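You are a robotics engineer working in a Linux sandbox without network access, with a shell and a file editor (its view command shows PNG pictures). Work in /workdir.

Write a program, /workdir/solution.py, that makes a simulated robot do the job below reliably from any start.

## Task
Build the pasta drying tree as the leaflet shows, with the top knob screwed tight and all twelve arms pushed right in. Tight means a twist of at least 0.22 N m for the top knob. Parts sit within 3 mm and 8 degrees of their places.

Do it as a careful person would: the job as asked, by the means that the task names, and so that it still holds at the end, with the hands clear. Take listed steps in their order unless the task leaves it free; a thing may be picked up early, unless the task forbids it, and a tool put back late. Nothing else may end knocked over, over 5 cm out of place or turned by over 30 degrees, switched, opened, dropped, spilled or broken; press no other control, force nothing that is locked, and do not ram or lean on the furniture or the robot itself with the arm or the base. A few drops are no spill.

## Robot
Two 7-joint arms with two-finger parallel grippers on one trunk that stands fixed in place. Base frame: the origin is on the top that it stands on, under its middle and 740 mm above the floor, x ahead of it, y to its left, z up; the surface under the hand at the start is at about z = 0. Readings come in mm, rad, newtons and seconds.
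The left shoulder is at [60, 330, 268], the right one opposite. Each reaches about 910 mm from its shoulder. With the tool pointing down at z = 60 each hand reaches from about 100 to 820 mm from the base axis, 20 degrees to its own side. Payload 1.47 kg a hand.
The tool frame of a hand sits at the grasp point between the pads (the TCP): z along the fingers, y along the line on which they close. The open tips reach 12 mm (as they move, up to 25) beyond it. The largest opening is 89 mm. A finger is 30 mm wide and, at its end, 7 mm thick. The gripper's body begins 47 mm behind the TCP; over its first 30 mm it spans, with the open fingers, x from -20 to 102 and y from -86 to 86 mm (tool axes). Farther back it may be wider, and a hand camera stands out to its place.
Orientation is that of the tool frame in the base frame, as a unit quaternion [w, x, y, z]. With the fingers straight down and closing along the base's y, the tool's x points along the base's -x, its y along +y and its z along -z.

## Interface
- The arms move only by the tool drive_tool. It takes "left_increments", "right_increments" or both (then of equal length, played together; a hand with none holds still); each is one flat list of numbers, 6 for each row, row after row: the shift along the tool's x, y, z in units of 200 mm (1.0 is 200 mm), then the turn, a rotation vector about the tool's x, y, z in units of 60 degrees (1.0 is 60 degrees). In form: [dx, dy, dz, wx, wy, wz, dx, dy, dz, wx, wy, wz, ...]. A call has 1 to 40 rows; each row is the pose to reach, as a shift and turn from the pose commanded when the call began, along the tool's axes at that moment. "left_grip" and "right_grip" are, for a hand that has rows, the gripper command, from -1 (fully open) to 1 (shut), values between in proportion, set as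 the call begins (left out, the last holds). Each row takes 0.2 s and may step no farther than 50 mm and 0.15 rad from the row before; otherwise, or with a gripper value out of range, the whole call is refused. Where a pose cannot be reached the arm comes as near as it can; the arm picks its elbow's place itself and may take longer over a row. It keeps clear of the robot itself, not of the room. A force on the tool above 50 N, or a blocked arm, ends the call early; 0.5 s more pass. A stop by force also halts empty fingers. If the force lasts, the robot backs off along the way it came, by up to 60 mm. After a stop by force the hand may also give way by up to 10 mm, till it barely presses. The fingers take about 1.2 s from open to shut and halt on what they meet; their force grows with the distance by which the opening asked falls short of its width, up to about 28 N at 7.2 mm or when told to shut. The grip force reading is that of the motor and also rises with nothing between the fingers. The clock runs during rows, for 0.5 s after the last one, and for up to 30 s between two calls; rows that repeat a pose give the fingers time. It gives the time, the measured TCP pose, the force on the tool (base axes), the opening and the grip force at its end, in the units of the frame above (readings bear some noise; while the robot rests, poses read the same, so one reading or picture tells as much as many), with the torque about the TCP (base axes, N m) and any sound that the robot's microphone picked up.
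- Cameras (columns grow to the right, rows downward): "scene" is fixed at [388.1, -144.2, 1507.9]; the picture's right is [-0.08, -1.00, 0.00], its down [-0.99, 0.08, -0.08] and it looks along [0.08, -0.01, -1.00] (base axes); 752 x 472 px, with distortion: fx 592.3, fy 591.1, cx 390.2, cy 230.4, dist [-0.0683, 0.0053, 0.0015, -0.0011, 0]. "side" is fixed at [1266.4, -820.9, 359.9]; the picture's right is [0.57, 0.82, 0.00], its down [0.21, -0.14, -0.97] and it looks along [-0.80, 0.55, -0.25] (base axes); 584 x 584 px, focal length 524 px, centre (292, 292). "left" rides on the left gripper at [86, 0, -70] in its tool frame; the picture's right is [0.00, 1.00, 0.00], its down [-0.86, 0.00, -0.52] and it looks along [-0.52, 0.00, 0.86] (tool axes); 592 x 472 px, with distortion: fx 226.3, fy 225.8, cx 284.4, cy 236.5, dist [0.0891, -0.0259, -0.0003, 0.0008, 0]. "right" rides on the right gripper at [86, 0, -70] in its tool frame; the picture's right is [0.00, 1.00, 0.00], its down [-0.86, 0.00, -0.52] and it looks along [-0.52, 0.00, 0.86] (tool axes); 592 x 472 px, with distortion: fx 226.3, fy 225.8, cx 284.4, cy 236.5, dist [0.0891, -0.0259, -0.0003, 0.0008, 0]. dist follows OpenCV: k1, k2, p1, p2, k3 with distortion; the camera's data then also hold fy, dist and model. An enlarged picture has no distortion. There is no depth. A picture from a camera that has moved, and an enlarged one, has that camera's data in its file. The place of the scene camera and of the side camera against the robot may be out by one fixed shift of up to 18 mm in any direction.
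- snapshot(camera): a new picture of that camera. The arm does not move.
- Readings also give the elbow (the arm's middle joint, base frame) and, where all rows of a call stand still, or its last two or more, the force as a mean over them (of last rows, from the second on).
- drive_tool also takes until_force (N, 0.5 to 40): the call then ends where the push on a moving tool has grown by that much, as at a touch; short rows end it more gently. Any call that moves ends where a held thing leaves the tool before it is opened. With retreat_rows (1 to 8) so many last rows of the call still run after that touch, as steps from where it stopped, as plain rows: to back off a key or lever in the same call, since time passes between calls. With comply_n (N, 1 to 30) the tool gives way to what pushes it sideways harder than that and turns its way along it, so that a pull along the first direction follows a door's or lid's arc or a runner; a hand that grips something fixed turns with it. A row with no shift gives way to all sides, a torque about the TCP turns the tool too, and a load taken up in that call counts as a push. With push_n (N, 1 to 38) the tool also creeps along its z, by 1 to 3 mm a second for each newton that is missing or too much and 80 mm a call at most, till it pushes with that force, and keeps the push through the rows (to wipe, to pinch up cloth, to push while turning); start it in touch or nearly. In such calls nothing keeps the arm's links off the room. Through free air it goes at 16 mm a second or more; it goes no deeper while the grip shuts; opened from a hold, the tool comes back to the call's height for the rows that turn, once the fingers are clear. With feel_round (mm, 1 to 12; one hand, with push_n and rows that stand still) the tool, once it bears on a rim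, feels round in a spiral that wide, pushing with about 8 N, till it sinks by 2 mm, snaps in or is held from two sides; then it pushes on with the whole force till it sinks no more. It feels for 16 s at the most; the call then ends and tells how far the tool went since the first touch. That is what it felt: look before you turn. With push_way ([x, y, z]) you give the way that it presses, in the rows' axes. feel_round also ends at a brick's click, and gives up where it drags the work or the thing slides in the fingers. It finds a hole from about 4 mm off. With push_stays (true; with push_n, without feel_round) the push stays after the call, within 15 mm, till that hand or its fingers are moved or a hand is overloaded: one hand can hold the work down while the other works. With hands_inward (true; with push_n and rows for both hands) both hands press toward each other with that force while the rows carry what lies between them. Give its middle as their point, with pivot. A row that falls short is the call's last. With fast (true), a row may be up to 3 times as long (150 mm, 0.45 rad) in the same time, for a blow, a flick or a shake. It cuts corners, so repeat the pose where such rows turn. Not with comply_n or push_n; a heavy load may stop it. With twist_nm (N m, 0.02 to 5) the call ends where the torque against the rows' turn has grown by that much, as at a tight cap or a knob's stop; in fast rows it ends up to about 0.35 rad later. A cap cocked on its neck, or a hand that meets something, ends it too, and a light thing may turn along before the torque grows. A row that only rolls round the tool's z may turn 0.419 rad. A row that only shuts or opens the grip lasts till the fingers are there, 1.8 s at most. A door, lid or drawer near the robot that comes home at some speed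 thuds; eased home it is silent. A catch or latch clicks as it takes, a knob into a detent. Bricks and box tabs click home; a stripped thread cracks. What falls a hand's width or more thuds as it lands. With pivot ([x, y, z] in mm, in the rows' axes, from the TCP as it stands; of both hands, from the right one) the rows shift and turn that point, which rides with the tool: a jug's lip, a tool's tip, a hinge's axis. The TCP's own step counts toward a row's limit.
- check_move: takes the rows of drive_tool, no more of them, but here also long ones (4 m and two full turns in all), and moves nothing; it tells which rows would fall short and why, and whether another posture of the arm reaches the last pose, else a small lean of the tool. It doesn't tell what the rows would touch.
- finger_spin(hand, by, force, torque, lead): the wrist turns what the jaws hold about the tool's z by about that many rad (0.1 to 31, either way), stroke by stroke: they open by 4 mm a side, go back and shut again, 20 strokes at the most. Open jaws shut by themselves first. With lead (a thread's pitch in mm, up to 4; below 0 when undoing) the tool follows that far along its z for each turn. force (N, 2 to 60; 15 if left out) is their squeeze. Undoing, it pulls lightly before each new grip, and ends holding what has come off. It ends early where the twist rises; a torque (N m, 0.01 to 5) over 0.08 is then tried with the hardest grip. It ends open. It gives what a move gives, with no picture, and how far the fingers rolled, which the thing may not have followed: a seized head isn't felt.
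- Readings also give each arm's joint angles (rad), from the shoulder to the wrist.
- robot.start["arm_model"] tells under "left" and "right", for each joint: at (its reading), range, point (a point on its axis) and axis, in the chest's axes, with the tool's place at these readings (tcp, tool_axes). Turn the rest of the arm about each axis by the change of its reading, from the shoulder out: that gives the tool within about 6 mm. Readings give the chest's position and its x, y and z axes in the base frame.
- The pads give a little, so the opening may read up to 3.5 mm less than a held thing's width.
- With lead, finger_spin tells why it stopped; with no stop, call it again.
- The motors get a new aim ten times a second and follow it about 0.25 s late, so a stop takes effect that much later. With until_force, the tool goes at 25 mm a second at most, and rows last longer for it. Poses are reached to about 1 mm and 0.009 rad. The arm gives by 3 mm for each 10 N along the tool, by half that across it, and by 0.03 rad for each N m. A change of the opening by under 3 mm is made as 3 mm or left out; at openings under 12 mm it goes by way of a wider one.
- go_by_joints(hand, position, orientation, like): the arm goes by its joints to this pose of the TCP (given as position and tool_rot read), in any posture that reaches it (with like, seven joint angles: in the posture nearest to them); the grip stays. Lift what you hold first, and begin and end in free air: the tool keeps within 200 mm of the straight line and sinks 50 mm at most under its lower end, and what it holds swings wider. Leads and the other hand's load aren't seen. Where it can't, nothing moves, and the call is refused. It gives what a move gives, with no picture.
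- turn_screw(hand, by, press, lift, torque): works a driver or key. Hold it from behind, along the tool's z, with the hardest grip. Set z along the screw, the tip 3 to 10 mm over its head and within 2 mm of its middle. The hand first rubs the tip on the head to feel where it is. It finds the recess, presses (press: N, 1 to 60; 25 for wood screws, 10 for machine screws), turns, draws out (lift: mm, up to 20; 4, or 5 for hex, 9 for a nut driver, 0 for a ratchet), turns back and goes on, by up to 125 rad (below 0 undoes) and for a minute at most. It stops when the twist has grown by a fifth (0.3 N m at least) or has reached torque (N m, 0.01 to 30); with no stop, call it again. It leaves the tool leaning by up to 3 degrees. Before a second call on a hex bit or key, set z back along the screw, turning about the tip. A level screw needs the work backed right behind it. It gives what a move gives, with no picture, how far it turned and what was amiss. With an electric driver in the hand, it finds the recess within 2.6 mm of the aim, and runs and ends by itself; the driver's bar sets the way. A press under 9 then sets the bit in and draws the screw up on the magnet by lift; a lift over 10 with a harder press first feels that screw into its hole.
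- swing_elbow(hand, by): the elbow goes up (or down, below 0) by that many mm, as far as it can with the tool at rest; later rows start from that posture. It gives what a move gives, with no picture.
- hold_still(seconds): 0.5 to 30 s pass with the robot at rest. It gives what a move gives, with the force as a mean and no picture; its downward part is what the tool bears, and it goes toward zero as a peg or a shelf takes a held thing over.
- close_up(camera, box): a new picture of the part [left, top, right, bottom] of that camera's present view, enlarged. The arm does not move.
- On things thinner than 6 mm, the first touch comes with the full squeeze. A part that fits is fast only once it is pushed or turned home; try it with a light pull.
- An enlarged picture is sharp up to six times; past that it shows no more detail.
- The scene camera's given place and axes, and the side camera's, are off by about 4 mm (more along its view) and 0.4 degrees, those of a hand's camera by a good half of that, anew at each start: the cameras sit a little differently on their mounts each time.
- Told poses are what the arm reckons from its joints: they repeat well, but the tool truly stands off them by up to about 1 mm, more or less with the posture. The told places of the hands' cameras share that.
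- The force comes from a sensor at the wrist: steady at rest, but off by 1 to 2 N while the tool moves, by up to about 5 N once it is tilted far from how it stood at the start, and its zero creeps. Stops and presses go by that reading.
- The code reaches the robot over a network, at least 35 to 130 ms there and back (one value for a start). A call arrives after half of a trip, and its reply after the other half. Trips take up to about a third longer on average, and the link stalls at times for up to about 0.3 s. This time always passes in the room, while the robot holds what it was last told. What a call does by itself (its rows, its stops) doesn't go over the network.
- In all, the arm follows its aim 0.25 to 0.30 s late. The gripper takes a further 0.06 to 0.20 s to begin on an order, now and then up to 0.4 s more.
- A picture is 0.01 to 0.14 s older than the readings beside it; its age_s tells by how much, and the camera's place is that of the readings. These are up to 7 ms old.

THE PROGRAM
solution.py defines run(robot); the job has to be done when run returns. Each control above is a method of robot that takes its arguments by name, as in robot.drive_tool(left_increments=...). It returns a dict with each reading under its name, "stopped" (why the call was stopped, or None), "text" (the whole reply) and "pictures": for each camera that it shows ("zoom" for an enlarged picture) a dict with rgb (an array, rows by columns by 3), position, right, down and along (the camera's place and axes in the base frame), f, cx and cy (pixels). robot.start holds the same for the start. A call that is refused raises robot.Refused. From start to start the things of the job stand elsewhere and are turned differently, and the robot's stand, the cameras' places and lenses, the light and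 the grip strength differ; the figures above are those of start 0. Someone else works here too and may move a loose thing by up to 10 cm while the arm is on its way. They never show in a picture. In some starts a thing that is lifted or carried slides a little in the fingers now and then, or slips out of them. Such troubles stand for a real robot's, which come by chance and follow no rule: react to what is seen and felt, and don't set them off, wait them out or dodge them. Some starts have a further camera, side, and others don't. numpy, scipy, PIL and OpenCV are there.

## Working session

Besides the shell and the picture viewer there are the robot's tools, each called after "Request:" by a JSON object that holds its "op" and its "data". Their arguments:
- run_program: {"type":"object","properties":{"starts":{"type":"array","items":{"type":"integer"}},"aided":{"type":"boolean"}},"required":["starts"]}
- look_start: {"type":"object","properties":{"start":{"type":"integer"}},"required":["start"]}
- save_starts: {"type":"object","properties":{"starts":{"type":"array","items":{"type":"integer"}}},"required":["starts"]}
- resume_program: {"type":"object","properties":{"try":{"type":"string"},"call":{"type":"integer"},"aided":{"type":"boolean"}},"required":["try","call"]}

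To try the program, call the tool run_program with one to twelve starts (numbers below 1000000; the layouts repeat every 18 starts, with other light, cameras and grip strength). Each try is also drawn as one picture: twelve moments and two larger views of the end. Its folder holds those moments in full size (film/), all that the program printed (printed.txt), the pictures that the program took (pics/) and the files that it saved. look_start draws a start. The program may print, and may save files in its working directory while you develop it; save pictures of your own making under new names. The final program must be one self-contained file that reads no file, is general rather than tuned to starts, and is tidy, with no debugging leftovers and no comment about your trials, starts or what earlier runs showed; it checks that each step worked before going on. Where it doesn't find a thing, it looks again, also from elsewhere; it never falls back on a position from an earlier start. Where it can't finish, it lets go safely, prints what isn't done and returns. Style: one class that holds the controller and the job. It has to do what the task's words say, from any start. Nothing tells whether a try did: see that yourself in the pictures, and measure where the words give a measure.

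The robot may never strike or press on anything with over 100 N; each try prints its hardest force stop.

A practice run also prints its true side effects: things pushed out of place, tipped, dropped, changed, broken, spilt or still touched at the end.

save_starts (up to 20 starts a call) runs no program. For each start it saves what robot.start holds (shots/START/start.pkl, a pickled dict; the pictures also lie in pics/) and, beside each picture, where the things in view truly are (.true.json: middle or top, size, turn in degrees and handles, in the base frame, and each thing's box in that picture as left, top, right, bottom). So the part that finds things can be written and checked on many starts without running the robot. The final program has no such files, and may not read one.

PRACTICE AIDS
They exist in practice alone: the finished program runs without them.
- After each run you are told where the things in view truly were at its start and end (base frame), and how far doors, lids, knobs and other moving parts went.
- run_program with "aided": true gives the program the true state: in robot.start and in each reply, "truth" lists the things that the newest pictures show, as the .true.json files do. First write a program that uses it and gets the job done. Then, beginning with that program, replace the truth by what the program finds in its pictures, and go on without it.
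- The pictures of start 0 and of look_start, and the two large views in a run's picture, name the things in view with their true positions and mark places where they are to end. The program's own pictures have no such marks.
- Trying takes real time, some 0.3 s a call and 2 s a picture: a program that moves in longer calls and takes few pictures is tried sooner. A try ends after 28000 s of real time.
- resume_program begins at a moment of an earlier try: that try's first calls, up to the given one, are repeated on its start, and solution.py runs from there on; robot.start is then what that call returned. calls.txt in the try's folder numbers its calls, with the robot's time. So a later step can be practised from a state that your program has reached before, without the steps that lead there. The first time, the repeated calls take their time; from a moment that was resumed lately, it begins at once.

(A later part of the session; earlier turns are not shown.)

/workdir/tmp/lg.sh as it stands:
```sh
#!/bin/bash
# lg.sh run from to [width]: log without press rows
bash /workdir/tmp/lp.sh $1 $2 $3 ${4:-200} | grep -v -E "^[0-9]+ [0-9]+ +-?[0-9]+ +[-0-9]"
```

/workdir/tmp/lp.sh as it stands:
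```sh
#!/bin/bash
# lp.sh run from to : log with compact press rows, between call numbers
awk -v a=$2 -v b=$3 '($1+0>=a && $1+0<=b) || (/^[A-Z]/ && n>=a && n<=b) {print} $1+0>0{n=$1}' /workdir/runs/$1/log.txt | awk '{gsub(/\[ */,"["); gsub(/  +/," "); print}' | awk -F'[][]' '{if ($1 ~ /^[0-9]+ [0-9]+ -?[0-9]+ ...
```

View /workdir/tmp/m.png

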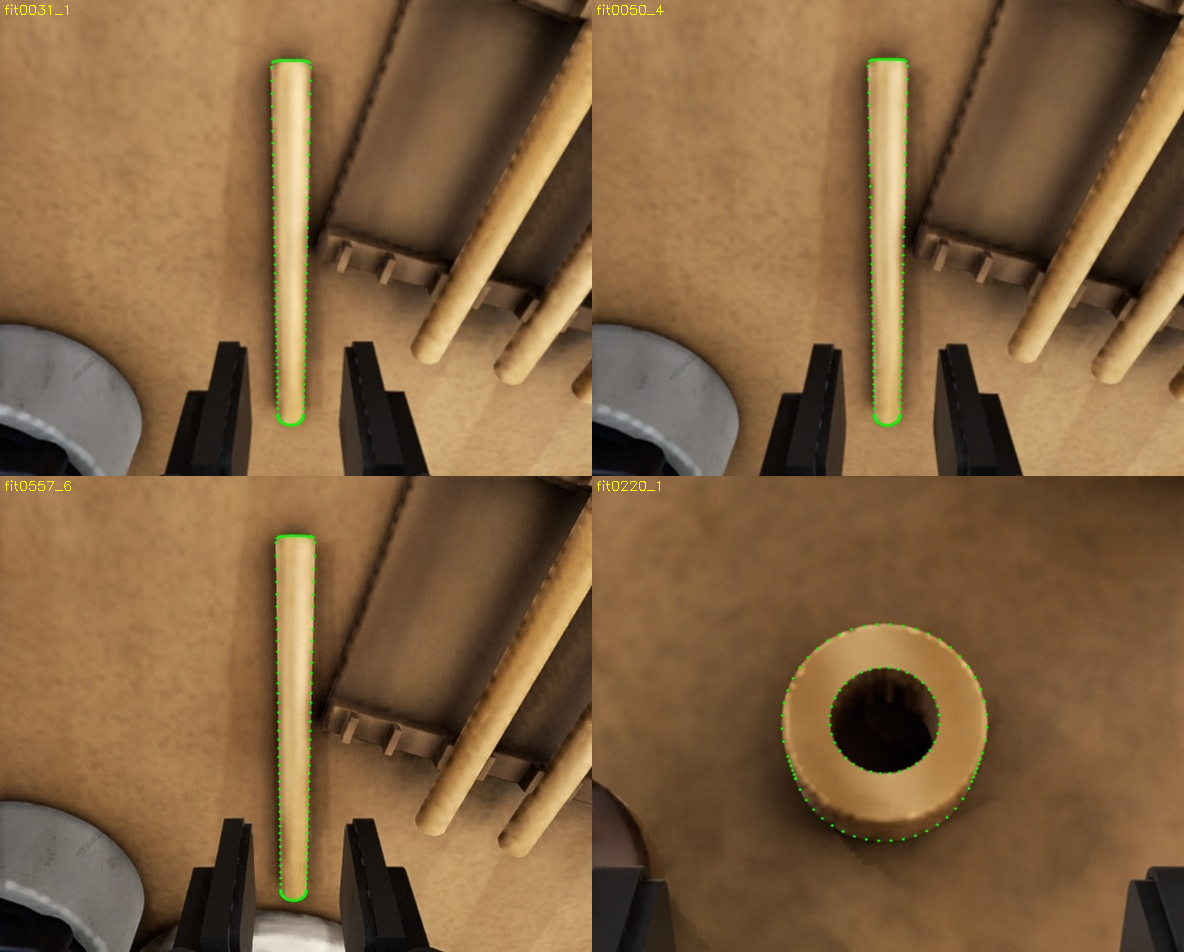

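```bash
cd /workdir; bash tmp/lg.sh 033_start109 0 2000 210 | grep -v "  takes\|locate\|stroke\|torque\|inspect" | awk '$1>900 {on=1} on' | grep -v "^Could not push in 6\|^Could not fit" | sed -n '/^9[0-9][0-9] /,$p' | cut -c1-170 | grep -v " tap " | head -150 | tail -125
```

```text
1060 1561 take left arm [-0.53 0. -2.43] 11.7
1062 1563 put_away left left arm [300.14 64.87 22. ]
1071 1575 hold left arm 0.83 0.87 [0.3 -0.03 -0.79 0.03 -0.66 0. ] tip [0.06 -0.04 0.09] 
1073 1579 ! drive_tool stopped in row 11 (left hand): the force on the tool changed by as much as was asked
1075 1583 choose_arm left -2.14 ('left', array([300.14, 64.87, 22. ]), False)
1082 1593 measure arm [299.85 64.31 22. ] [-89.48 0. ] [0.92, 0.55] (0.94, 21.6, 0.4) True
1085 1600 take left arm [0.82 -1.18 -1.03] 11.7
1087 1602 choose_arm right 0.69 ('right', array([465.52, -549.34, 22. ]), False)
1092 1609 measure arm [467.65 -549.75 22. ] [92.08 0. ] [0.96, 0.56] (0.96, 22.0, 0.3) True
1094 1614 ! drive_tool stopped in row 13 (right hand): the force on the tool changed by as much as was asked
1096 1617 take right arm [1.25 -0.36 -2.28] 11.7
1098 1619 face 8 0.8
1113 1643 hold left arm 0.84 0.84 [1.04 -0.03 -0.24 0.17 -0.52 0. ] tip [0.48 -0.22 0.48] 
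1114 1643 hold right arm 0.93 0.93 [0.87 0.06 -0.04 0.04 -0.67 0. ] tip [0.13 0.02 0.89] 
1138 1672 entered ['left', 'right'] 51.37 41.72 [-0.16 -0.38]
Could not push in 4 arms: an arm did not go into its hole
1140 1674 == push in 4 arms cpu 76 real 2651 mem 355
1140 1674 glance [350. 520. 0.] left inf
1140 1674 glance [350. 520. 0.] right inf
1140 1674 pair 8 -76 0.75
1140 1674 face 8 0.49
1144 1679 hold left arm 0.91 0.91 [0.59 0.08 -0.34 0.13 -0.36 0. ] tip [0.2 -0.05 0.17] 
1145 1679 hold right arm 0.88 0.89 [0.66 0.06 -0.58 0.06 -0.63 0. ] tip [-0.03 -0.01 0.29] 
1179 1718 entered ['left'] 36.43 28.02 [-0.43 -2.57]
1214 1756 entered ['left'] 28.14 26.57 [0.02 -3.22]
1233 1777 entered [] 26.82 26.5 (-3, -3)
1270 1818 pressed [7.76 14.05] 21.81 [34.71 34.63]
1279 1828 == push in 2 arms cpu 79 real 3179 mem 355
1279 1828 glance [380. 60. 0.] right 0.16
1285 1833 found [('arm', 0.96)]
1285 1833 glance [410. 540. 0.] left 0.36
1292 1842 found []
1292 1842 glance [-150. 30. 0.] left 3.96
1300 1852 found [('arm', 0.32)]
1300 1852 glance [460. 260. 0.] left 2.21
1307 1862 found [('arm', 0.99)]
1307 1862 glance [-40. 490. 0.] left 1.84
1314 1871 found []
1314 1871 glance [-170. -190. 0.] right 1.2
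1322 1881 found [('arm', 0.25)]
1322 1881 glance [390. 280. 0.] left 1.86
1328 1888 found []
1328 1888 glance [430. 260. 0.] left 1.82
1333 1894 found [('arm', 0.98)]
1333 1894 glance [-60. 0. 0.] right 4.8
1339 1901 found [('arm', 0.22), ('arm', 0.24)]
1339 1901 turn -60.0 left 0.52
1351 1923 pair 10 -78 0.74
1351 1923 choose_arm left 13.48 ('left', array([211.05, 51.09, 6. ]), True)
1357 1931 measure arm [210.9 50.51 6. ] [71.99 0. ] [0.55, 0.86] (0.93, 6.9, 1.5) True
1359 1936 ! drive_tool stopped in row 13 (left hand): the force on the tool changed by as much as was asked
1361 1939 take left arm [0.34 0.41 -3.23] 12.1
1363 1942 put_away left left arm [299.85 64.31 22. ]
1365 1946 ! go_by_joints stopped (left hand): the held thing left the tool
Could not push in 2 arms: the arm is not in the left hand as it should be
1365 1946 == push in 2 arms cpu 97 real 3363 mem 376
1365 1946 glance [330. 70. 0.] right 0.25
1366 1947 ! go_by_joints stopped (left hand): the held thing left the tool
1376 1958 found [('arm', 0.97)]
1376 1958 takes arm True None [('left', 2.5), ('right', 0.8)]
1381 1967 measure arm [299.58 65.89 22. ] [90.12 0. ] [0.98, 0.52] (0.98, 21.1, -0.7) True
1381 1967 glance [380. 170. 0.] right 0.8
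1388 1975 found [('arm', 0.97)]
1388 1975 glance [360. 200. 0.] right 1.95
1393 1981 found [('arm', 0.96)]
1393 1981 glance [360. 220. 0.] left 1.79
1401 1993 found [('arm', 0.99)]
1401 1993 glance [380. 570. 0.] left 0.2
1406 1998 found []
1406 1998 glance [380. 210. 0.] left 1.24
1411 2004 found [('arm', 0.98)]
1411 2004 glance [-160. 20. 0.] left 4.02
1417 2012 found []
1417 2012 glance [380. 240. 0.] left 1.89
1423 2019 found [('arm', 1.0)]
1423 2019 glance [20. 760. 0.] left 0.38
1429 2027 found []
1429 2027 pair 10 -78 0.74
1429 2027 choose_arm left -4.4 ('left', array([299.58, 65.89, 22. ]), False)
1439 2045 measure arm [298.84 65.68 22. ] [90.17 0. ] [0.94, 0.55] (0.98, 21.6, -0.0) True
1442 2052 take left arm [0.27 0.02 -1.23] 12.1
1444 2055 choose_arm right inf []
Could not push in 2 arms: the right hand did not get an arm
1444 2055 == push in 2 arms cpu 115 real 3499 mem 383
1444 2055 glance [350. 530. 0.] right 3.28
1453 2067 found []
1453 2067 glance [370. 100. 0.] right 0.21
1458 2072 found []
1458 2072 glance [460. 420. 0.] right 5.14
1463 2078 found []
1463 2078 glance [420. 650. 0.] left inf
1463 2078 glance [420. 650. 0.] right inf
1463 2078 glance [290. 380. 0.] right 2.62
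1469 2084 found []
1469 2084 glance [470. 330. 0.] right 3.38
1474 2089 found [('arm', 0.3), ('arm', 0.19)]
1474 2089 takes arm True None [('right', inf)]
1474 2089 takes arm True None [('right', inf)]
1474 2089 glance [380. 700. 0.] left inf
1474 2089 glance [380. 700. 0.] right inf
1474 2089 takes arm True None [('right', inf)]
1474 2089 takes arm True None [('right', inf)]
1474 2089 glance [360. 300. 0.] right 2.74
1479 2094 found [('arm', 0.21), ('arm', 0.21), ('arm', 0.21), ('arm', 0.19)]
1479 2094 takes arm True None [('right', inf)]
1479 2094 takes arm True None [('right', inf)]
1479 2094 takes arm True None [('right', inf)]
1479 2094 glance [-30. 410. 0.] right 1.69
1481 2100 no route right [0.52 0.03 1.22 1.51 0.08 1.19 -0.1 ] True
1482 2102 no route right [0.52 0.03 1.22 1.51 0.08 1.19 -0.1 ] True
1483 2104 no route right [0.42 0.56 1.79 1.47 -0.63 1.33 0.31] True
1484 2106 no route right [0.42 0.56 1.79 1.47 -0.63 1.33 0.31] True
1485 2107 no route right [-2.63 -0.03 -1.92 1.51 0.08 1.19 -0.1 ] True
1486 2108 no route right [-2.63 -0.03 -1.92 1.51 0.08 1.19 -0.1 ] True
1486 2108 glance [-30. 410. 0.] left inf
1486 2108 takes arm True None [('right', inf)]
1486 2108 takes arm True None [('right', inf)]
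1486 2108 takes arm True None [('right', inf)]
1486 2108 ease [30. 30. 7.2 1. 0.8 0.4 0.7 6.8 30. 30. 30. ]
1486 2108 pair 10 -78 0.61
1486 2108 choose_arm right 142.74 ('left', array([432.46, 751.55, 6. ]), True)
1486 2108 put_away left right arm [299.85 64.31 22. ]
1488 2117 ! go_by_joints the left upper arm leant on something, up to 38 N | stopped (left hand): the arm was blocked (upper arm on something outside)
1489 2119 ! drive_tool the left upper arm leant on something, up to 13 N
Could not push in 2 arms: the left arm met something
```

```bash
cd /workdir; ls; wc -l src/*.py; cat src/a_head.py
```

```text
build.py
dev
pics
runs
shots
solution.py
src
src_027
src_028
src_032
src_033
start0
tmp
    39 src/a_head.py
   168 src/b_geom.py
    65 src/b_parts.py
   169 src/c_find.py
    81 src/c_room.py
   146 src/c_vision.py
   348 src/d_robot.py
   254 src/e_see.py
   503 src/f_job.py
   337 src/g_arms.py
    70 src/h_main.py
    31 src/t_survey.py
    85 src/z_dev.py
  2296 total
"""Builds the pasta drying tree with two arms, guided by the hand cameras.

Lengths are in mm, forces in N; a pose is a 4 x 4 matrix in the base frame.
A part's frame has its origin at the end that leads when it is fitted, and z along its axis.
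"""
from contextlib import suppress
from functools import partial
from itertools import product

import cv2
import numpy as np
from scipy import ndimage
from scipy.spatial.transform import Rotation

HANDS = ('left', 'right')
OTHER = {'left': 'right', 'right': 'left'}
DEG = np.pi / 180
UP = np.array([0., 0., 1.])
FLOOR = -740.

# The arms: the left one mirrors the right one. The joints turn about z and y in turn.
MIRROR = {'left': np.array([-1., 1, -1, 1, -1, 1, -1]), 'right': np.ones(7)}
SHOULDER = {'left': np.array([60., 330, 268]), 'right': np.array([60., -330, 268])}
LINKS = np.array([[0, 0, 0], [0, 0, 0], [0, 0, 0], [52.5, 0, 293], [-77.5, 0, 342.5], [0, 0, 0], [-76, 0, 97],
                  [0, 0, 149.9]])
LOWEST = np.array([-3.054, -2.024, -3.054, -0.052, -3.054, -1.658, -3.054])
HIGHEST = np.array([3.054, 2.059, 3.054, 3.159, 3.054, 3.106, 3.054])
# Balls that cover an arm: link, x, y, z, radius. Link 7 is the tool.
ARM_BALLS = np.array([
    (0, 0, 0, -220, 62), (0, 0, 0, -150, 56), (0, 0, 0, -75, 56), (0, 0, 0, 0, 62), (1, 0, 80, 0, 64),
    (1, 0, 75, 70, 60), (1, 0, 35, 130, 60), (2, 0, 0, 190, 55), (2, 25, 0, 245, 58), (3, 0, 0, 0, 60),
    (3, 0, -80, 0, 60), (3, -40, -75, 60, 56), (3, -72, -35, 115, 56), (3, -77, 0, 170, 48), (4, 0, -25, -120, 46),
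    (4, 0, -65, -65, 42), (4, 0, -65, 0, 48), (5, 0, 0, 0, 54), (5, -40, 0, 0, 52), (5, -76, 0, 0, 52),
    (5, -76, 0, 50, 48), (7, 0, 0, -150, 46), (7, 0, 0, -112, 46), (7, 0, 20, -75, 32), (7, 0, -20, -75, 32),
    (7, -36, 0, -92, 28), (7, 88, 0, -74, 22), (7, 55, 0, -95, 16)], float)
# Capsules are rows of two ends and a radius.
MAST = np.array([(0, 0, 0, 0, 0, 36, 51), (0, 0, 40, 0, 0, 70, 43), (66, 16, 87, -66, 16, 87, 15), (66, -16, 87, -66, -16, 87, 15),
                 (-82, 0, 90, -82, 0, 94, 38), (-8, 0, 100, -125, 0, 600, 23), (-125, 0, 600, -100, 0, 790, 40)], float)
MAP_CORNER, MAP_CELL, MAP_SHAPE = np.array([-600., -1100, 0]), 10., (175, 205, 75)
```

```bash
cd /workdir; cat src/c_room.py src/d_robot.py
```

```text
def stereo(a, b):
    """The points that two pictures, taken side by side, show alike."""
    base = b['eye'][:3, 3] - a['eye'][:3, 3]
    x = unit(base)
    y = unit(np.cross(a['eye'][:3, 2], x))
    focus, width, height, most = 240., 640, 500, 112
    u, v = np.meshgrid(np.arange(width + most, dtype=float), np.arange(height, dtype=float))
    rays = np.dstack([(u - most - width / 2) / focus, (v - height / 2) / focus, np.ones_like(u)]) @ [x, y, np.cross(x, y)]
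    views = [sample(cv2.GaussianBlur(p['rgb'], (0, 0), .7), pixels(p, p['eye'][:3, 3] + 100 * rays)) for p in (a, b)]
    apart = cv2.StereoSGBM_create(0, most, 5, P1=600, P2=4000, disp12MaxDiff=1, uniquenessRatio=10, speckleWindowSize=150,
                                  speckleRange=1, mode=cv2.STEREO_SGBM_MODE_SGBM_3WAY).compute(*views) / 16
    grey = [np.float32(view.mean(2)) for view in views]
    first, second = (cv2.Sobel(g, cv2.CV_32F, 1, 0) / 8 for g in (grey[0], sample(grey[1], np.dstack([u - apart, v]))))
    both, power, other = (cv2.blur(p, (7, 7)) for p in (first * second, first ** 2, second ** 2))
    sure = (apart > 12) & (both > .8 * np.sqrt(np.abs(power * other))) & (power > .3)
    points = a['eye'][:3, 3] + rays[sure] * (focus * np.linalg.norm(base) / apart[sure])[:, None]
    for picture in (a, b):
        wide = dict(picture, blockers=picture['blockers'] * [1, 1, 1, 1.3])
        points = points[in_sight(wide, points + 15 * unit(points - picture['eye'][:3, 3]))]
    return points


def cells_under(points):
    """The index of the map's cells under some points."""
    index = np.rint((points[:, :2] - MAP_CORNER[:2]) / MAP_CELL).astype(int)
    return tuple(np.clip(index, 0, np.subtract(MAP_SHAPE[:2], 1)).T)


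def plain_cells(picture, table):
    """The cells of the map in which a picture shows the table's own colour and no sharp edge."""
    tints = np.array([tint(picture, MAP + (x, y, 0)) for x in (-6, -2, 2, 6) for y in (-6, -2, 2, 6)])
    usual = np.abs(tints.mean(0) - np.median(tints[0][table], 0)) < (.45, .15, .15)
    return usual.all(2) & (np.ptp(tints[..., 0], axis=0) < .22)


def cell_counts(points):
    """How many points lie over each cell of the map."""
    bounds = [MAP_CORNER[i] + MAP_CELL * (np.arange(MAP_SHAPE[i] + 1) - .5) for i in (0, 1)]
    return np.histogram2d(points[:, 0], points[:, 1], bounds)[0]


def hull(cells):
    """The convex hull of some cells of the map."""
    filled = np.zeros(cells.shape, np.uint8)
    if cells.any():
        cv2.fillConvexPoly(filled, cv2.convexHull(np.int32(np.argwhere(cells)[:, ::-1])), 1)
    return filled > 0


def level_cells(points, height, tolerance, least):
    """The cells that belong to wide surfaces at some height."""
    dense = ndimage.uniform_filter(cell_counts(points[np.abs(points[:, 2] - height) < tolerance]), 3) > least
    return large(ndimage.binary_opening(dense, iterations=1), 150)


def large(cells, least):
    groups = ndimage.label(ndimage.binary_dilation(cells, iterations=2))[0]
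    return cells & (np.bincount(groups.ravel(), cells.ravel())[groups] >= least)


def solid(cells, points):
    """The groups of cells that have points at several heights, or very many: stray matches float at one height."""
    groups, count = ndimage.label(ndimage.binary_dilation(cells, iterations=2))
    layers = np.histogram2d(groups[cells_under(points)], points[:, 2], [np.arange(count + 2), np.arange(35, 700, 20)])[0]
    return cells & (((layers > 10).sum(1) >= 4) | (layers.sum(1) > 1000))[groups]


def height_map(points, known):
    """The height of what stands taller than the loose parts. A wall may stand wherever no table or floor was seen."""
    tall = points[(points[:, 2] > 65) & (points[:, 2] < 700)]
    above, below = (ndimage.gaussian_filter(cell_counts(p), 1) for p in (tall, points[np.abs(points[:, 2] - 10) < 30]))
    heights = np.zeros(MAP_SHAPE[:2])
    for z in range(65, 700, 15):
        heights[ndimage.gaussian_filter(cell_counts(tall[tall[:, 2] > z]), 1) > 1.2] = z + 15
    heights *= solid(large((heights > 0) & (above > below), 30), points)
    heights = ndimage.grey_dilation(ndimage.grey_closing(heights, 7), 3)
    seen = hull(level_cells(points, 0, 12, 2) | level_cells(points, FLOOR, 60, 1))
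    seen = ndimage.distance_transform_edt(np.pad(seen, 1))[1:-1, 1:-1] > 6.5
    return np.where(hull(seen | known), heights, 2000)


class TreeBuilder:
    """Drives the robot and builds the tree. A step that fails raises RuntimeError and can be tried again."""

    def __init__(self, robot):
        self.robot = robot
        self.now = robot.start
        self.random = np.random.default_rng(0)
        self.lens, self.mount = {}, {}  # for each hand: a whole picture of its camera, and that camera's place
        self.held = dict.fromkeys(HANDS)  # name and pose in the tool frame
        self.source = {}  # where each hand took its part
        self.passing = {}  # for each hand: does it hold its part only to lay it elsewhere
        self.zero = {}  # each hand's force reading in free air
        self.cloud = np.zeros((0, 3))  # points of the room
        self.known = np.zeros(MAP_SHAPE[:2], bool)  # cells that the robot has been over
        self.room = None  # the distance to the nearest furniture, for each cell and height
        self.table = np.zeros(MAP_SHAPE[:2], bool)
        self.bare = np.zeros(MAP_SHAPE[:2], int)  # above 0 where most pictures showed nothing but table
        self.unseen = np.ones(MAP_SHAPE[:2])
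        self.loose = []  # name, pose and certainty of the parts on the table
        self.phantoms = []  # name and place of sightings that a closer look did not bear out
        self.slots = []  # empty places in the racks
        self.detours = []  # the hands that lately laid an arm on the table because they could not reach such a place
        self.ready, self.gathered, self.setbacks = False, False, 0
        self.dead_ends = []  # postures to which no way was found during the present step
        self.site = self.ease = None  # where the tree is to stand, and the costs of the facings there
        self.tree = None  # the foot's frame, once it stands where the tree is built
        self.fitted, self.tight = [], False
        self.arms = {}  # for each filled hole: is its arm right in

    # ----- readings and plain moves

    def call(self, name, **arguments):
        reply = getattr(self.robot, name)(**arguments)
        if 'left_position' in reply:
            self.now = reply
        return reply

    def tool(self, hand):
        w, x, y, z = self.now[hand + '_tool_rot']
        return pose(self.now[hand + '_position'], Rotation.from_quat([x, y, z, w]).as_matrix())

    def joints(self, hand):
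        return np.array(self.now[hand + '_joint angles'])

    def force(self, hand):
        return np.array(self.now[hand + '_force'])

    def opening(self, hand):
        return self.now[hand + '_opening']

    def drive(self, rows, width=None, **options):
        """Plays equally long lists of tool poses, one for each hand given; tells whether they ran to their end."""
        for first in range(0, len(next(iter(rows.values()))), 40):
            arguments = dict(options)
            for hand, poses in rows.items():
                steps = [offset(inv(self.tool(hand)) @ T) / np.repeat([200, 60 * DEG], 3) for T in poses[first:first + 40]]
                arguments[hand + '_increments'] = np.ravel(steps).tolist()
                if width is not None:
                    arguments[hand + '_grip'] = float(np.clip(1 - width / 44.6, -1, 1))
            reply = self.call('drive_tool', **arguments)
            if reply['stopped'] or 'out of reach' in reply['text']:
                return False
        return True

    def move(self, goals, step=25., rest=1, **options):
        """Moves the tools straight to their goals, then rests for some rows."""
        ways = {hand: offset(inv(self.tool(hand)) @ T) for hand, T in goals.items()}
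        n = 1 + int(max(max(np.linalg.norm(v[:3]) / step, np.linalg.norm(v[3:]) / .1) for v in ways.values()))
        return self.drive({hand: [self.tool(hand) @ nudge(v * min(i / n, 1)) for i in range(1, n + 1 + rest)]
                           for hand, v in ways.items()}, **options)

    def go(self, goals, step=25., **options):
        """A move that has to arrive."""
        self.move(goals, step, **options)
        for hand, T in goals.items():
            if np.abs(offset(inv(T) @ self.tool(hand)) * np.repeat([1, 100], 3)).max() > 5:
                raise RuntimeError(f'the {hand} hand did not get to its place')

    def rise(self, hands, height, step=25., **options):
        return self.move({hand: shift(z=height) @ self.tool(hand) for hand in hands}, step, 0, **options)

    def grip(self, hands, width, rest=0):
        self.drive({hand: [self.tool(hand)] * (1 + rest) for hand in hands}, width)

    def lower(self, hand, goal, force, careful=(0, 12)):
        """Goes to goal till the tool meets something, slowest within the given distances from it; tells if it got there."""
        start, rows = self.tool(hand), []
        way = offset(inv(goal) @ start)
        whole = left = np.linalg.norm(way[:3])
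        while left > 0:
            left = max(0, left - (2 if careful[0] <= left - 2 <= careful[1] else 5))
            rows.append(goal @ nudge(way * left / whole))
        return self.drive({hand: rows + [goal]}, until_force=force)

    def tare(self, hands):
        self.grip(hands, None, 2)
        self.zero.update({hand: self.force(hand) for hand in hands})

    def press(self, frames, holds, force, floor=-np.inf):
        """Feeds parts into holes in short steps, giving way sideways, till they push with a force; below 0 it pulls.

        Each hand's frame has z out of its hole, and its hold is the part's pose in the tool frame. Two hands are
        kept in balance. It also ends where the sum of the parts' z sinks to floor. Returns these z and the pushes."""
        hands = list(frames)
        for step in range(40):
            errors = np.array([offset(inv(frames[hand]) @ self.tool(hand) @ holds[hand]) for hand in hands])
            felt = np.array([(self.force(hand) - self.zero[hand]) @ frames[hand][:3, :3] for hand in hands])
            heights, pushes = errors[:, 2], felt[:, 2]
            self.log('   ', force, errors[:, :3].ravel().round(1), np.degrees(errors[:, 3:]).ravel().round(1), felt.ravel().round(1))  #D
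            if step == 0:
                first = heights
            if force > 0:
                drifts = pushes.min() > 25 and np.ptp(heights - first) > 8
                there = pushes.min() > force - 1 or heights.sum() < floor or np.abs(felt[:, :2]).max() > 12 or drifts
            else:
                there = pushes.max() < force + 1 or (heights - first).max() > 24
            if there or (step and self.now['stopped']):
                break
            advance = np.clip(.55 * (np.clip(force, pushes.max() - 7, pushes.min() + 4) - pushes), -4, 2.2)
            if force > 0 and pushes.min() < .8:
                advance = np.where(pushes > 1.4, .55 * (1.4 - pushes), advance)
            if force > 0 and pushes.max() < 2:
                advance[heights < heights.max() - 4] = 0
                advance /= 5 if np.abs(errors[:, :2]).max() > 1.2 and step % 3 < 2 else 1
            slack = np.sign(felt[:, :2]) * np.maximum(np.abs(felt[:, :2]) - .6, 0) * (pushes < 8)[:, None]
            rows = {}
            for hand, error, aside, ahead in zip(hands, errors, .25 * slack, advance):
                goal = nudge(np.r_[.4 * error[:2] + aside, error[2] - ahead, .4 * error[3:]])
                rows[hand] = [frames[hand] @ goal @ inv(holds[hand])] * 2
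                frames[hand] = frames[hand] @ shift(*aside)
            self.drive(rows)
        return heights, pushes

    # ----- keeping clear

    def balls(self, hand, Q, width=None, load=None):
        """Centres and radii of balls that cover the arm, its fingers and what they carry."""
        half = (self.opening(hand) if width is None else width) / 2
        fingers = [(7, 0, side * y, z, r) for side in (1, -1)
                   for y, z, r in ((half + 3, 6, 16), (half + 16, -22, 20), (half / 2 + 36, -48, 20))]
        table = np.vstack([ARM_BALLS * [1, 1, MIRROR[hand][0], 1, 1], fingers])
        load = load or self.held[hand]
        if load:
            name, hold = load
            shell = cover(name)
            table = np.vstack([table, np.c_[np.full(len(shell), 7), put(hold, shell[:, :3]), shell[:, 3]]])
        P, R = link_frames(hand, Q)
        link = table[:, 0].astype(int)
        return P[:, link] + np.einsum('nkij,kj->nki', R[:, link], table[:, 1:4]), table[:, 4]

    def as_capsules(self, hand, q, **hand_state):
        centres, radii = self.balls(hand, q, **hand_state)
        return np.c_[centres[0], centres[0], radii]

    def clearance(self, hand, Q, things, other, floor=45., working=False, **hand_state):
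        """The least gap of each posture to the room, the things, the other arm and the arm's own root.

        At work the fingers and their load may come close to the table and the things."""
        centres, radii = self.balls(hand, Q, **hand_state)
        body = len(ARM_BALLS)
        near = slice(4, body if working else None)
        gaps = [capsule_gaps(centres[:, 4:], other) - radii[4:] - 15,
                capsule_gaps(centres[:, 4:], MAST) - radii[4:] - (0 if working else 8),
                capsule_gaps(centres[:, near], things) - radii[near] if len(things) else np.full((len(centres), 1), 999.),
                centres[:, near, 2][:, 5:] - radii[near][5:] - floor,
                (np.linalg.norm(centres[:, 17:, None] - centres[:, None, :9], axis=3) - radii[17:, None]
                 - radii[:9]).min(2) - 10]
        if self.room is not None:
            cells = ((centres[:, 5:] - MAP_CORNER) / MAP_CELL).reshape(-1, 3).T
            free = ndimage.map_coordinates(self.room, cells, order=1, mode='nearest').reshape(len(centres), -1) - radii[5:]
            # Next to the shoulder a small gap is enough, and the map shows walls nearer than they are.
            free[:, :2] = 3 * (free[:, :2] + 12 + 2 * min(len(self.dead_ends), 8))
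            gaps.append(free)
        return np.min([gap.min(1) for gap in gaps], 0)

    def postures(self, hand, poses, things=None, other=None, floors=None, samples=90, **hand_state):
        """Rates the ways to pass through some tool poses: the first in free air, the others at work.

        Returns the costs and, for each way, its posture at every pose; the cheapest way comes first."""
        things = self.standing() if things is None else things
        other = self.as_capsules(OTHER[hand], self.joints(OTHER[hand]))[:4] if other is None else other
        Q = solve_joints(hand, poses[0], samples)
        Q = Q[(link_frames(hand, Q)[0][:, 3, 2] > 300) & (joint_room(Q).min(1) > .12)]
        ways, cost = Q[:, None], np.zeros(len(Q))
        for i, T in enumerate(poses):
            if not len(ways):
                break
            Q, there = follow(hand, ways[:, -1], T)
            gap = self.clearance(hand, Q, things, other, floors[i] if floors else 30 * (i == 0), i > 0, **hand_state)
            elbow = link_frames(hand, Q)[0][:, 3, 2]
            strain = (25 * (np.maximum(0, .55 - joint_room(Q)) ** 2).sum(1) + 12 * np.maximum(0, 1.1 - Q[:, 3]) ** 2
                      + (np.maximum(0, 40 - gap) / 18) ** 2 + (560 - elbow) / 90 + np.abs(Q - ways[:, -1]).max(1) ** 2)
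            ok = there & (gap > 6) & (joint_room(Q).min(1) > .12) & (Q[:, 3] > .65)
            ways, cost = np.concatenate([ways, Q[:, None]], 1)[ok], np.maximum(cost, strain)[ok]
        order = np.argsort(cost)
        return cost[order], ways[order, 1:]

    def is_free(self, hand, poses):
        """Tells whether the arm, from its present posture, can work at each of some tool poses."""
        Q, there = map(np.concatenate, zip(*(follow(hand, self.joints(hand)[None], T) for T in poses)))
        other = self.as_capsules(OTHER[hand], self.joints(OTHER[hand]))
        return there.all() and self.clearance(hand, Q, self.standing(), other, 0, True).min() > 6

    def route(self, hand, goal, floor, most):
        """A list of postures from the present one to goal, with straight free legs between them, or None."""
        start, things = self.joints(hand), self.standing()
        other = self.as_capsules(OTHER[hand], self.joints(OTHER[hand]))
        ends = self.clearance(hand, [start, goal], things, other, floor)

        def free(a, b):
            Q = np.linspace(a, b, int(np.abs(b - a).max() / .025) + 2)
            # The margin shrinks toward the two ends, down to what they have themselves.
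            margin = np.min([gap - 1 + 2 * most * np.abs(Q - q).max(1) for gap, q in zip(ends, (start, goal))], 0)
            return (self.clearance(hand, Q, things, other, floor) > np.minimum(margin, most)).all()

        def escapes(q):
            T = tool_pose(hand, q)
            for back, rise in ((0, 130), (70, 0), (60, 100), (140, 40), (0, 260)):
                Q, there = follow(hand, q[None], shift(z=rise) @ T @ shift(z=-back))
                if there[0] and joint_room(Q).min() > .05 and free(q, Q[0]):
                    yield Q[0], 0

        if ends[1] < -10:
            return None
        if free(start, goal):
            return [start, goal]
        trees = [[(start, None), *escapes(start)], [(goal, None), *escapes(goal)]]
        links = [(i, j) for i in range(len(trees[0])) for j in range(len(trees[1]))]
        link = next((pair for pair in links if free(trees[0][pair[0]][0], trees[1][pair[1]][0])), None)
        for attempt in range(900):
            if link:
                break
            side = attempt % 2
            spread = .5 + min(attempt / 200, 1.5)
            target = np.clip(start + (goal - start) * self.random.random() + self.random.normal(0, spread, 7),
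                             LOWEST + .1, HIGHEST - .1)
            i = int(np.argmin([np.linalg.norm(q - target) for q, _ in trees[side]]))
            q = trees[side][i][0]
            new = q + (target - q) * min(1, .7 / np.linalg.norm(target - q))
            if link_frames(hand, new)[0][0, 3, 2] < 300 or not free(q, new):
                continue
            trees[side].append((new, i))
            j = int(np.argmin([np.linalg.norm(q - new) for q, _ in trees[1 - side]]))
            if free(new, trees[1 - side][j][0]):
                link = (j, len(trees[1]) - 1) if side else (len(trees[0]) - 1, j)
        if not link:
            return None
        halves = []
        for tree, i in zip(trees, link):
            halves.append([])
            while i is not None:
                q, i = tree[i]
                halves[-1].append(q)
        path, short = halves[0][::-1] + halves[1], [start]
        while len(path) > 1:
            path = path[next(i for i in range(len(path) - 1, 0, -1) if i == 1 or free(path[0], path[i])):]
            short.append(path[0])
        return short

    def swing(self, hand, q):
        """Takes the arm by its joints to a posture close by; tells whether it got there."""
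        T, came = tool_pose(hand, q), self.joints(hand)
        x, y, z, w = Rotation.from_matrix(T[:3, :3]).as_quat().tolist()
        try:
            reply = self.call('go_by_joints', hand=hand, position=T[:3, 3].tolist(), orientation=[w, x, y, z], like=q.tolist())
        except self.robot.Refused:
            return False
        if self.held[hand]:
            self.still_holds(hand)
        if reply['stopped'] and 'left the tool' not in reply['text']:
            self.move({hand: tool_pose(hand, .3 * came + .7 * self.joints(hand))})
            raise RuntimeError(f'the {hand} arm met something')
        return np.abs(self.joints(hand) - q).max() < .35

    def travel(self, hand, goal, floor=45.):
        """Takes the arm to the posture goal through free air; tells whether it got there."""
        for stride in (1., .5, .25):
            path = self.route(hand, goal, floor, 28) or self.route(hand, goal, floor, max(10 - len(self.dead_ends), 4))
            if path is None:
                break
            if all(self.swing(hand, q) for a, b in zip(path, path[1:])
                   for q in np.linspace(a, b, int(np.abs(b - a).max() / stride) + 2)[1:]):
                return True
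        self.log('no route', hand, goal, path is None)  #D
        self.dead_ends.append((hand, goal))
        return False

    def distinct(self, hand, cost, ways, most, inertia=.12):
        """Some clearly different ways that are cheap and near to the arm's posture, with their costs."""
        if not len(cost):
            return cost, ways
        cost, chosen = cost + inertia * ((ways[:, 0] - self.joints(hand)) ** 2).sum(1), []
        cost += 5 * sum(np.abs(ways[:, 0] - q).max(1) < .5 for other, q in self.dead_ends if other == hand)
        for i in np.argsort(cost):
            if len(chosen) < most and all(np.abs(ways[i, 0] - ways[j, 0]).max() > .2 + 1.5 / most for j in chosen):
                chosen.append(i)
        return cost[chosen], ways[chosen]

    def make_way(self, hand, zone, margin=45):
        """Takes an arm out of a zone of capsules, unless it is clear of it."""
        def gaps(Q):
            centres, radii = self.balls(hand, Q)
            return (capsule_gaps(centres[:, 4:], zone) - radii[4:] + 15 * (np.arange(4, len(radii)) < 7)).min(1)

        if gaps(self.joints(hand))[0] > margin:
            return
        other = self.as_capsules(OTHER[hand], self.joints(OTHER[hand]))
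        outward = np.sign(SHOULDER[hand][1])
        options = [self.postures(hand, [downward(SHOULDER[hand] + radius * heading(outward * way * DEG) + rise * UP, side * DEG)],
                                 other=other, samples=30)
                   for radius, rise in ((260, 260), (400, 220)) for way in (-10, 20, 50, 80) for side in (0, 120, 240)]
        cost, ways = (np.concatenate(part) for part in zip(*options))
        if len(cost):
            cost = cost + (np.maximum(0, margin + 80 - gaps(ways[:, 0])) / 40) ** 2
            any(self.travel(hand, way[0]) for way in self.distinct(hand, cost, ways, 3)[1])

    def enter(self, hand, way, view=()):
        """Takes the arm to the first posture of a way, with the other arm clear of that way and of a view."""
        zone = np.vstack([self.as_capsules(hand, q) for q in way] + list(view))
        self.make_way(OTHER[hand], zone, 30)
        if self.travel(hand, way[0]):
            return True
        passage = [self.as_capsules(hand, q) for q in np.linspace(self.joints(hand), way[0], 6)]
        self.make_way(OTHER[hand], np.vstack([zone] + passage), 120)
        return self.travel(hand, way[0])

    def try_reach(self, hand, poses, view=(), **options):
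        """Takes the tool to the first of the poses, in a posture from which it can pass through the others."""
        return any(self.enter(hand, way, view) for way in self.distinct(hand, *self.postures(hand, poses, **options), 3)[1])

    def reach(self, hand, poses, view=(), **options):
        """The same, where it has to get there."""
        if not self.try_reach(hand, poses, view, **options):
            raise RuntimeError(f'the {hand} hand found no way')

    def effort(self, hand, poses, **options):
        """The cost of the best way through some poses, from where the arm is."""
        return min(self.distinct(hand, *self.postures(hand, poses, samples=45, **options), 1)[0], default=np.inf)

    def standing(self):
        """Capsules for as much of the tree as is built."""
        if self.tree is None:
            return np.zeros((0, 7))
        return np.array([capsule(name, self.tree @ SEATS[name]) for name in self.fitted]
                        + [capsule('arm', self.tree @ hole_frame(hole) @ shift(z=HOME + 3)) for hole in self.arms]
                        ).reshape(-1, 7)
```

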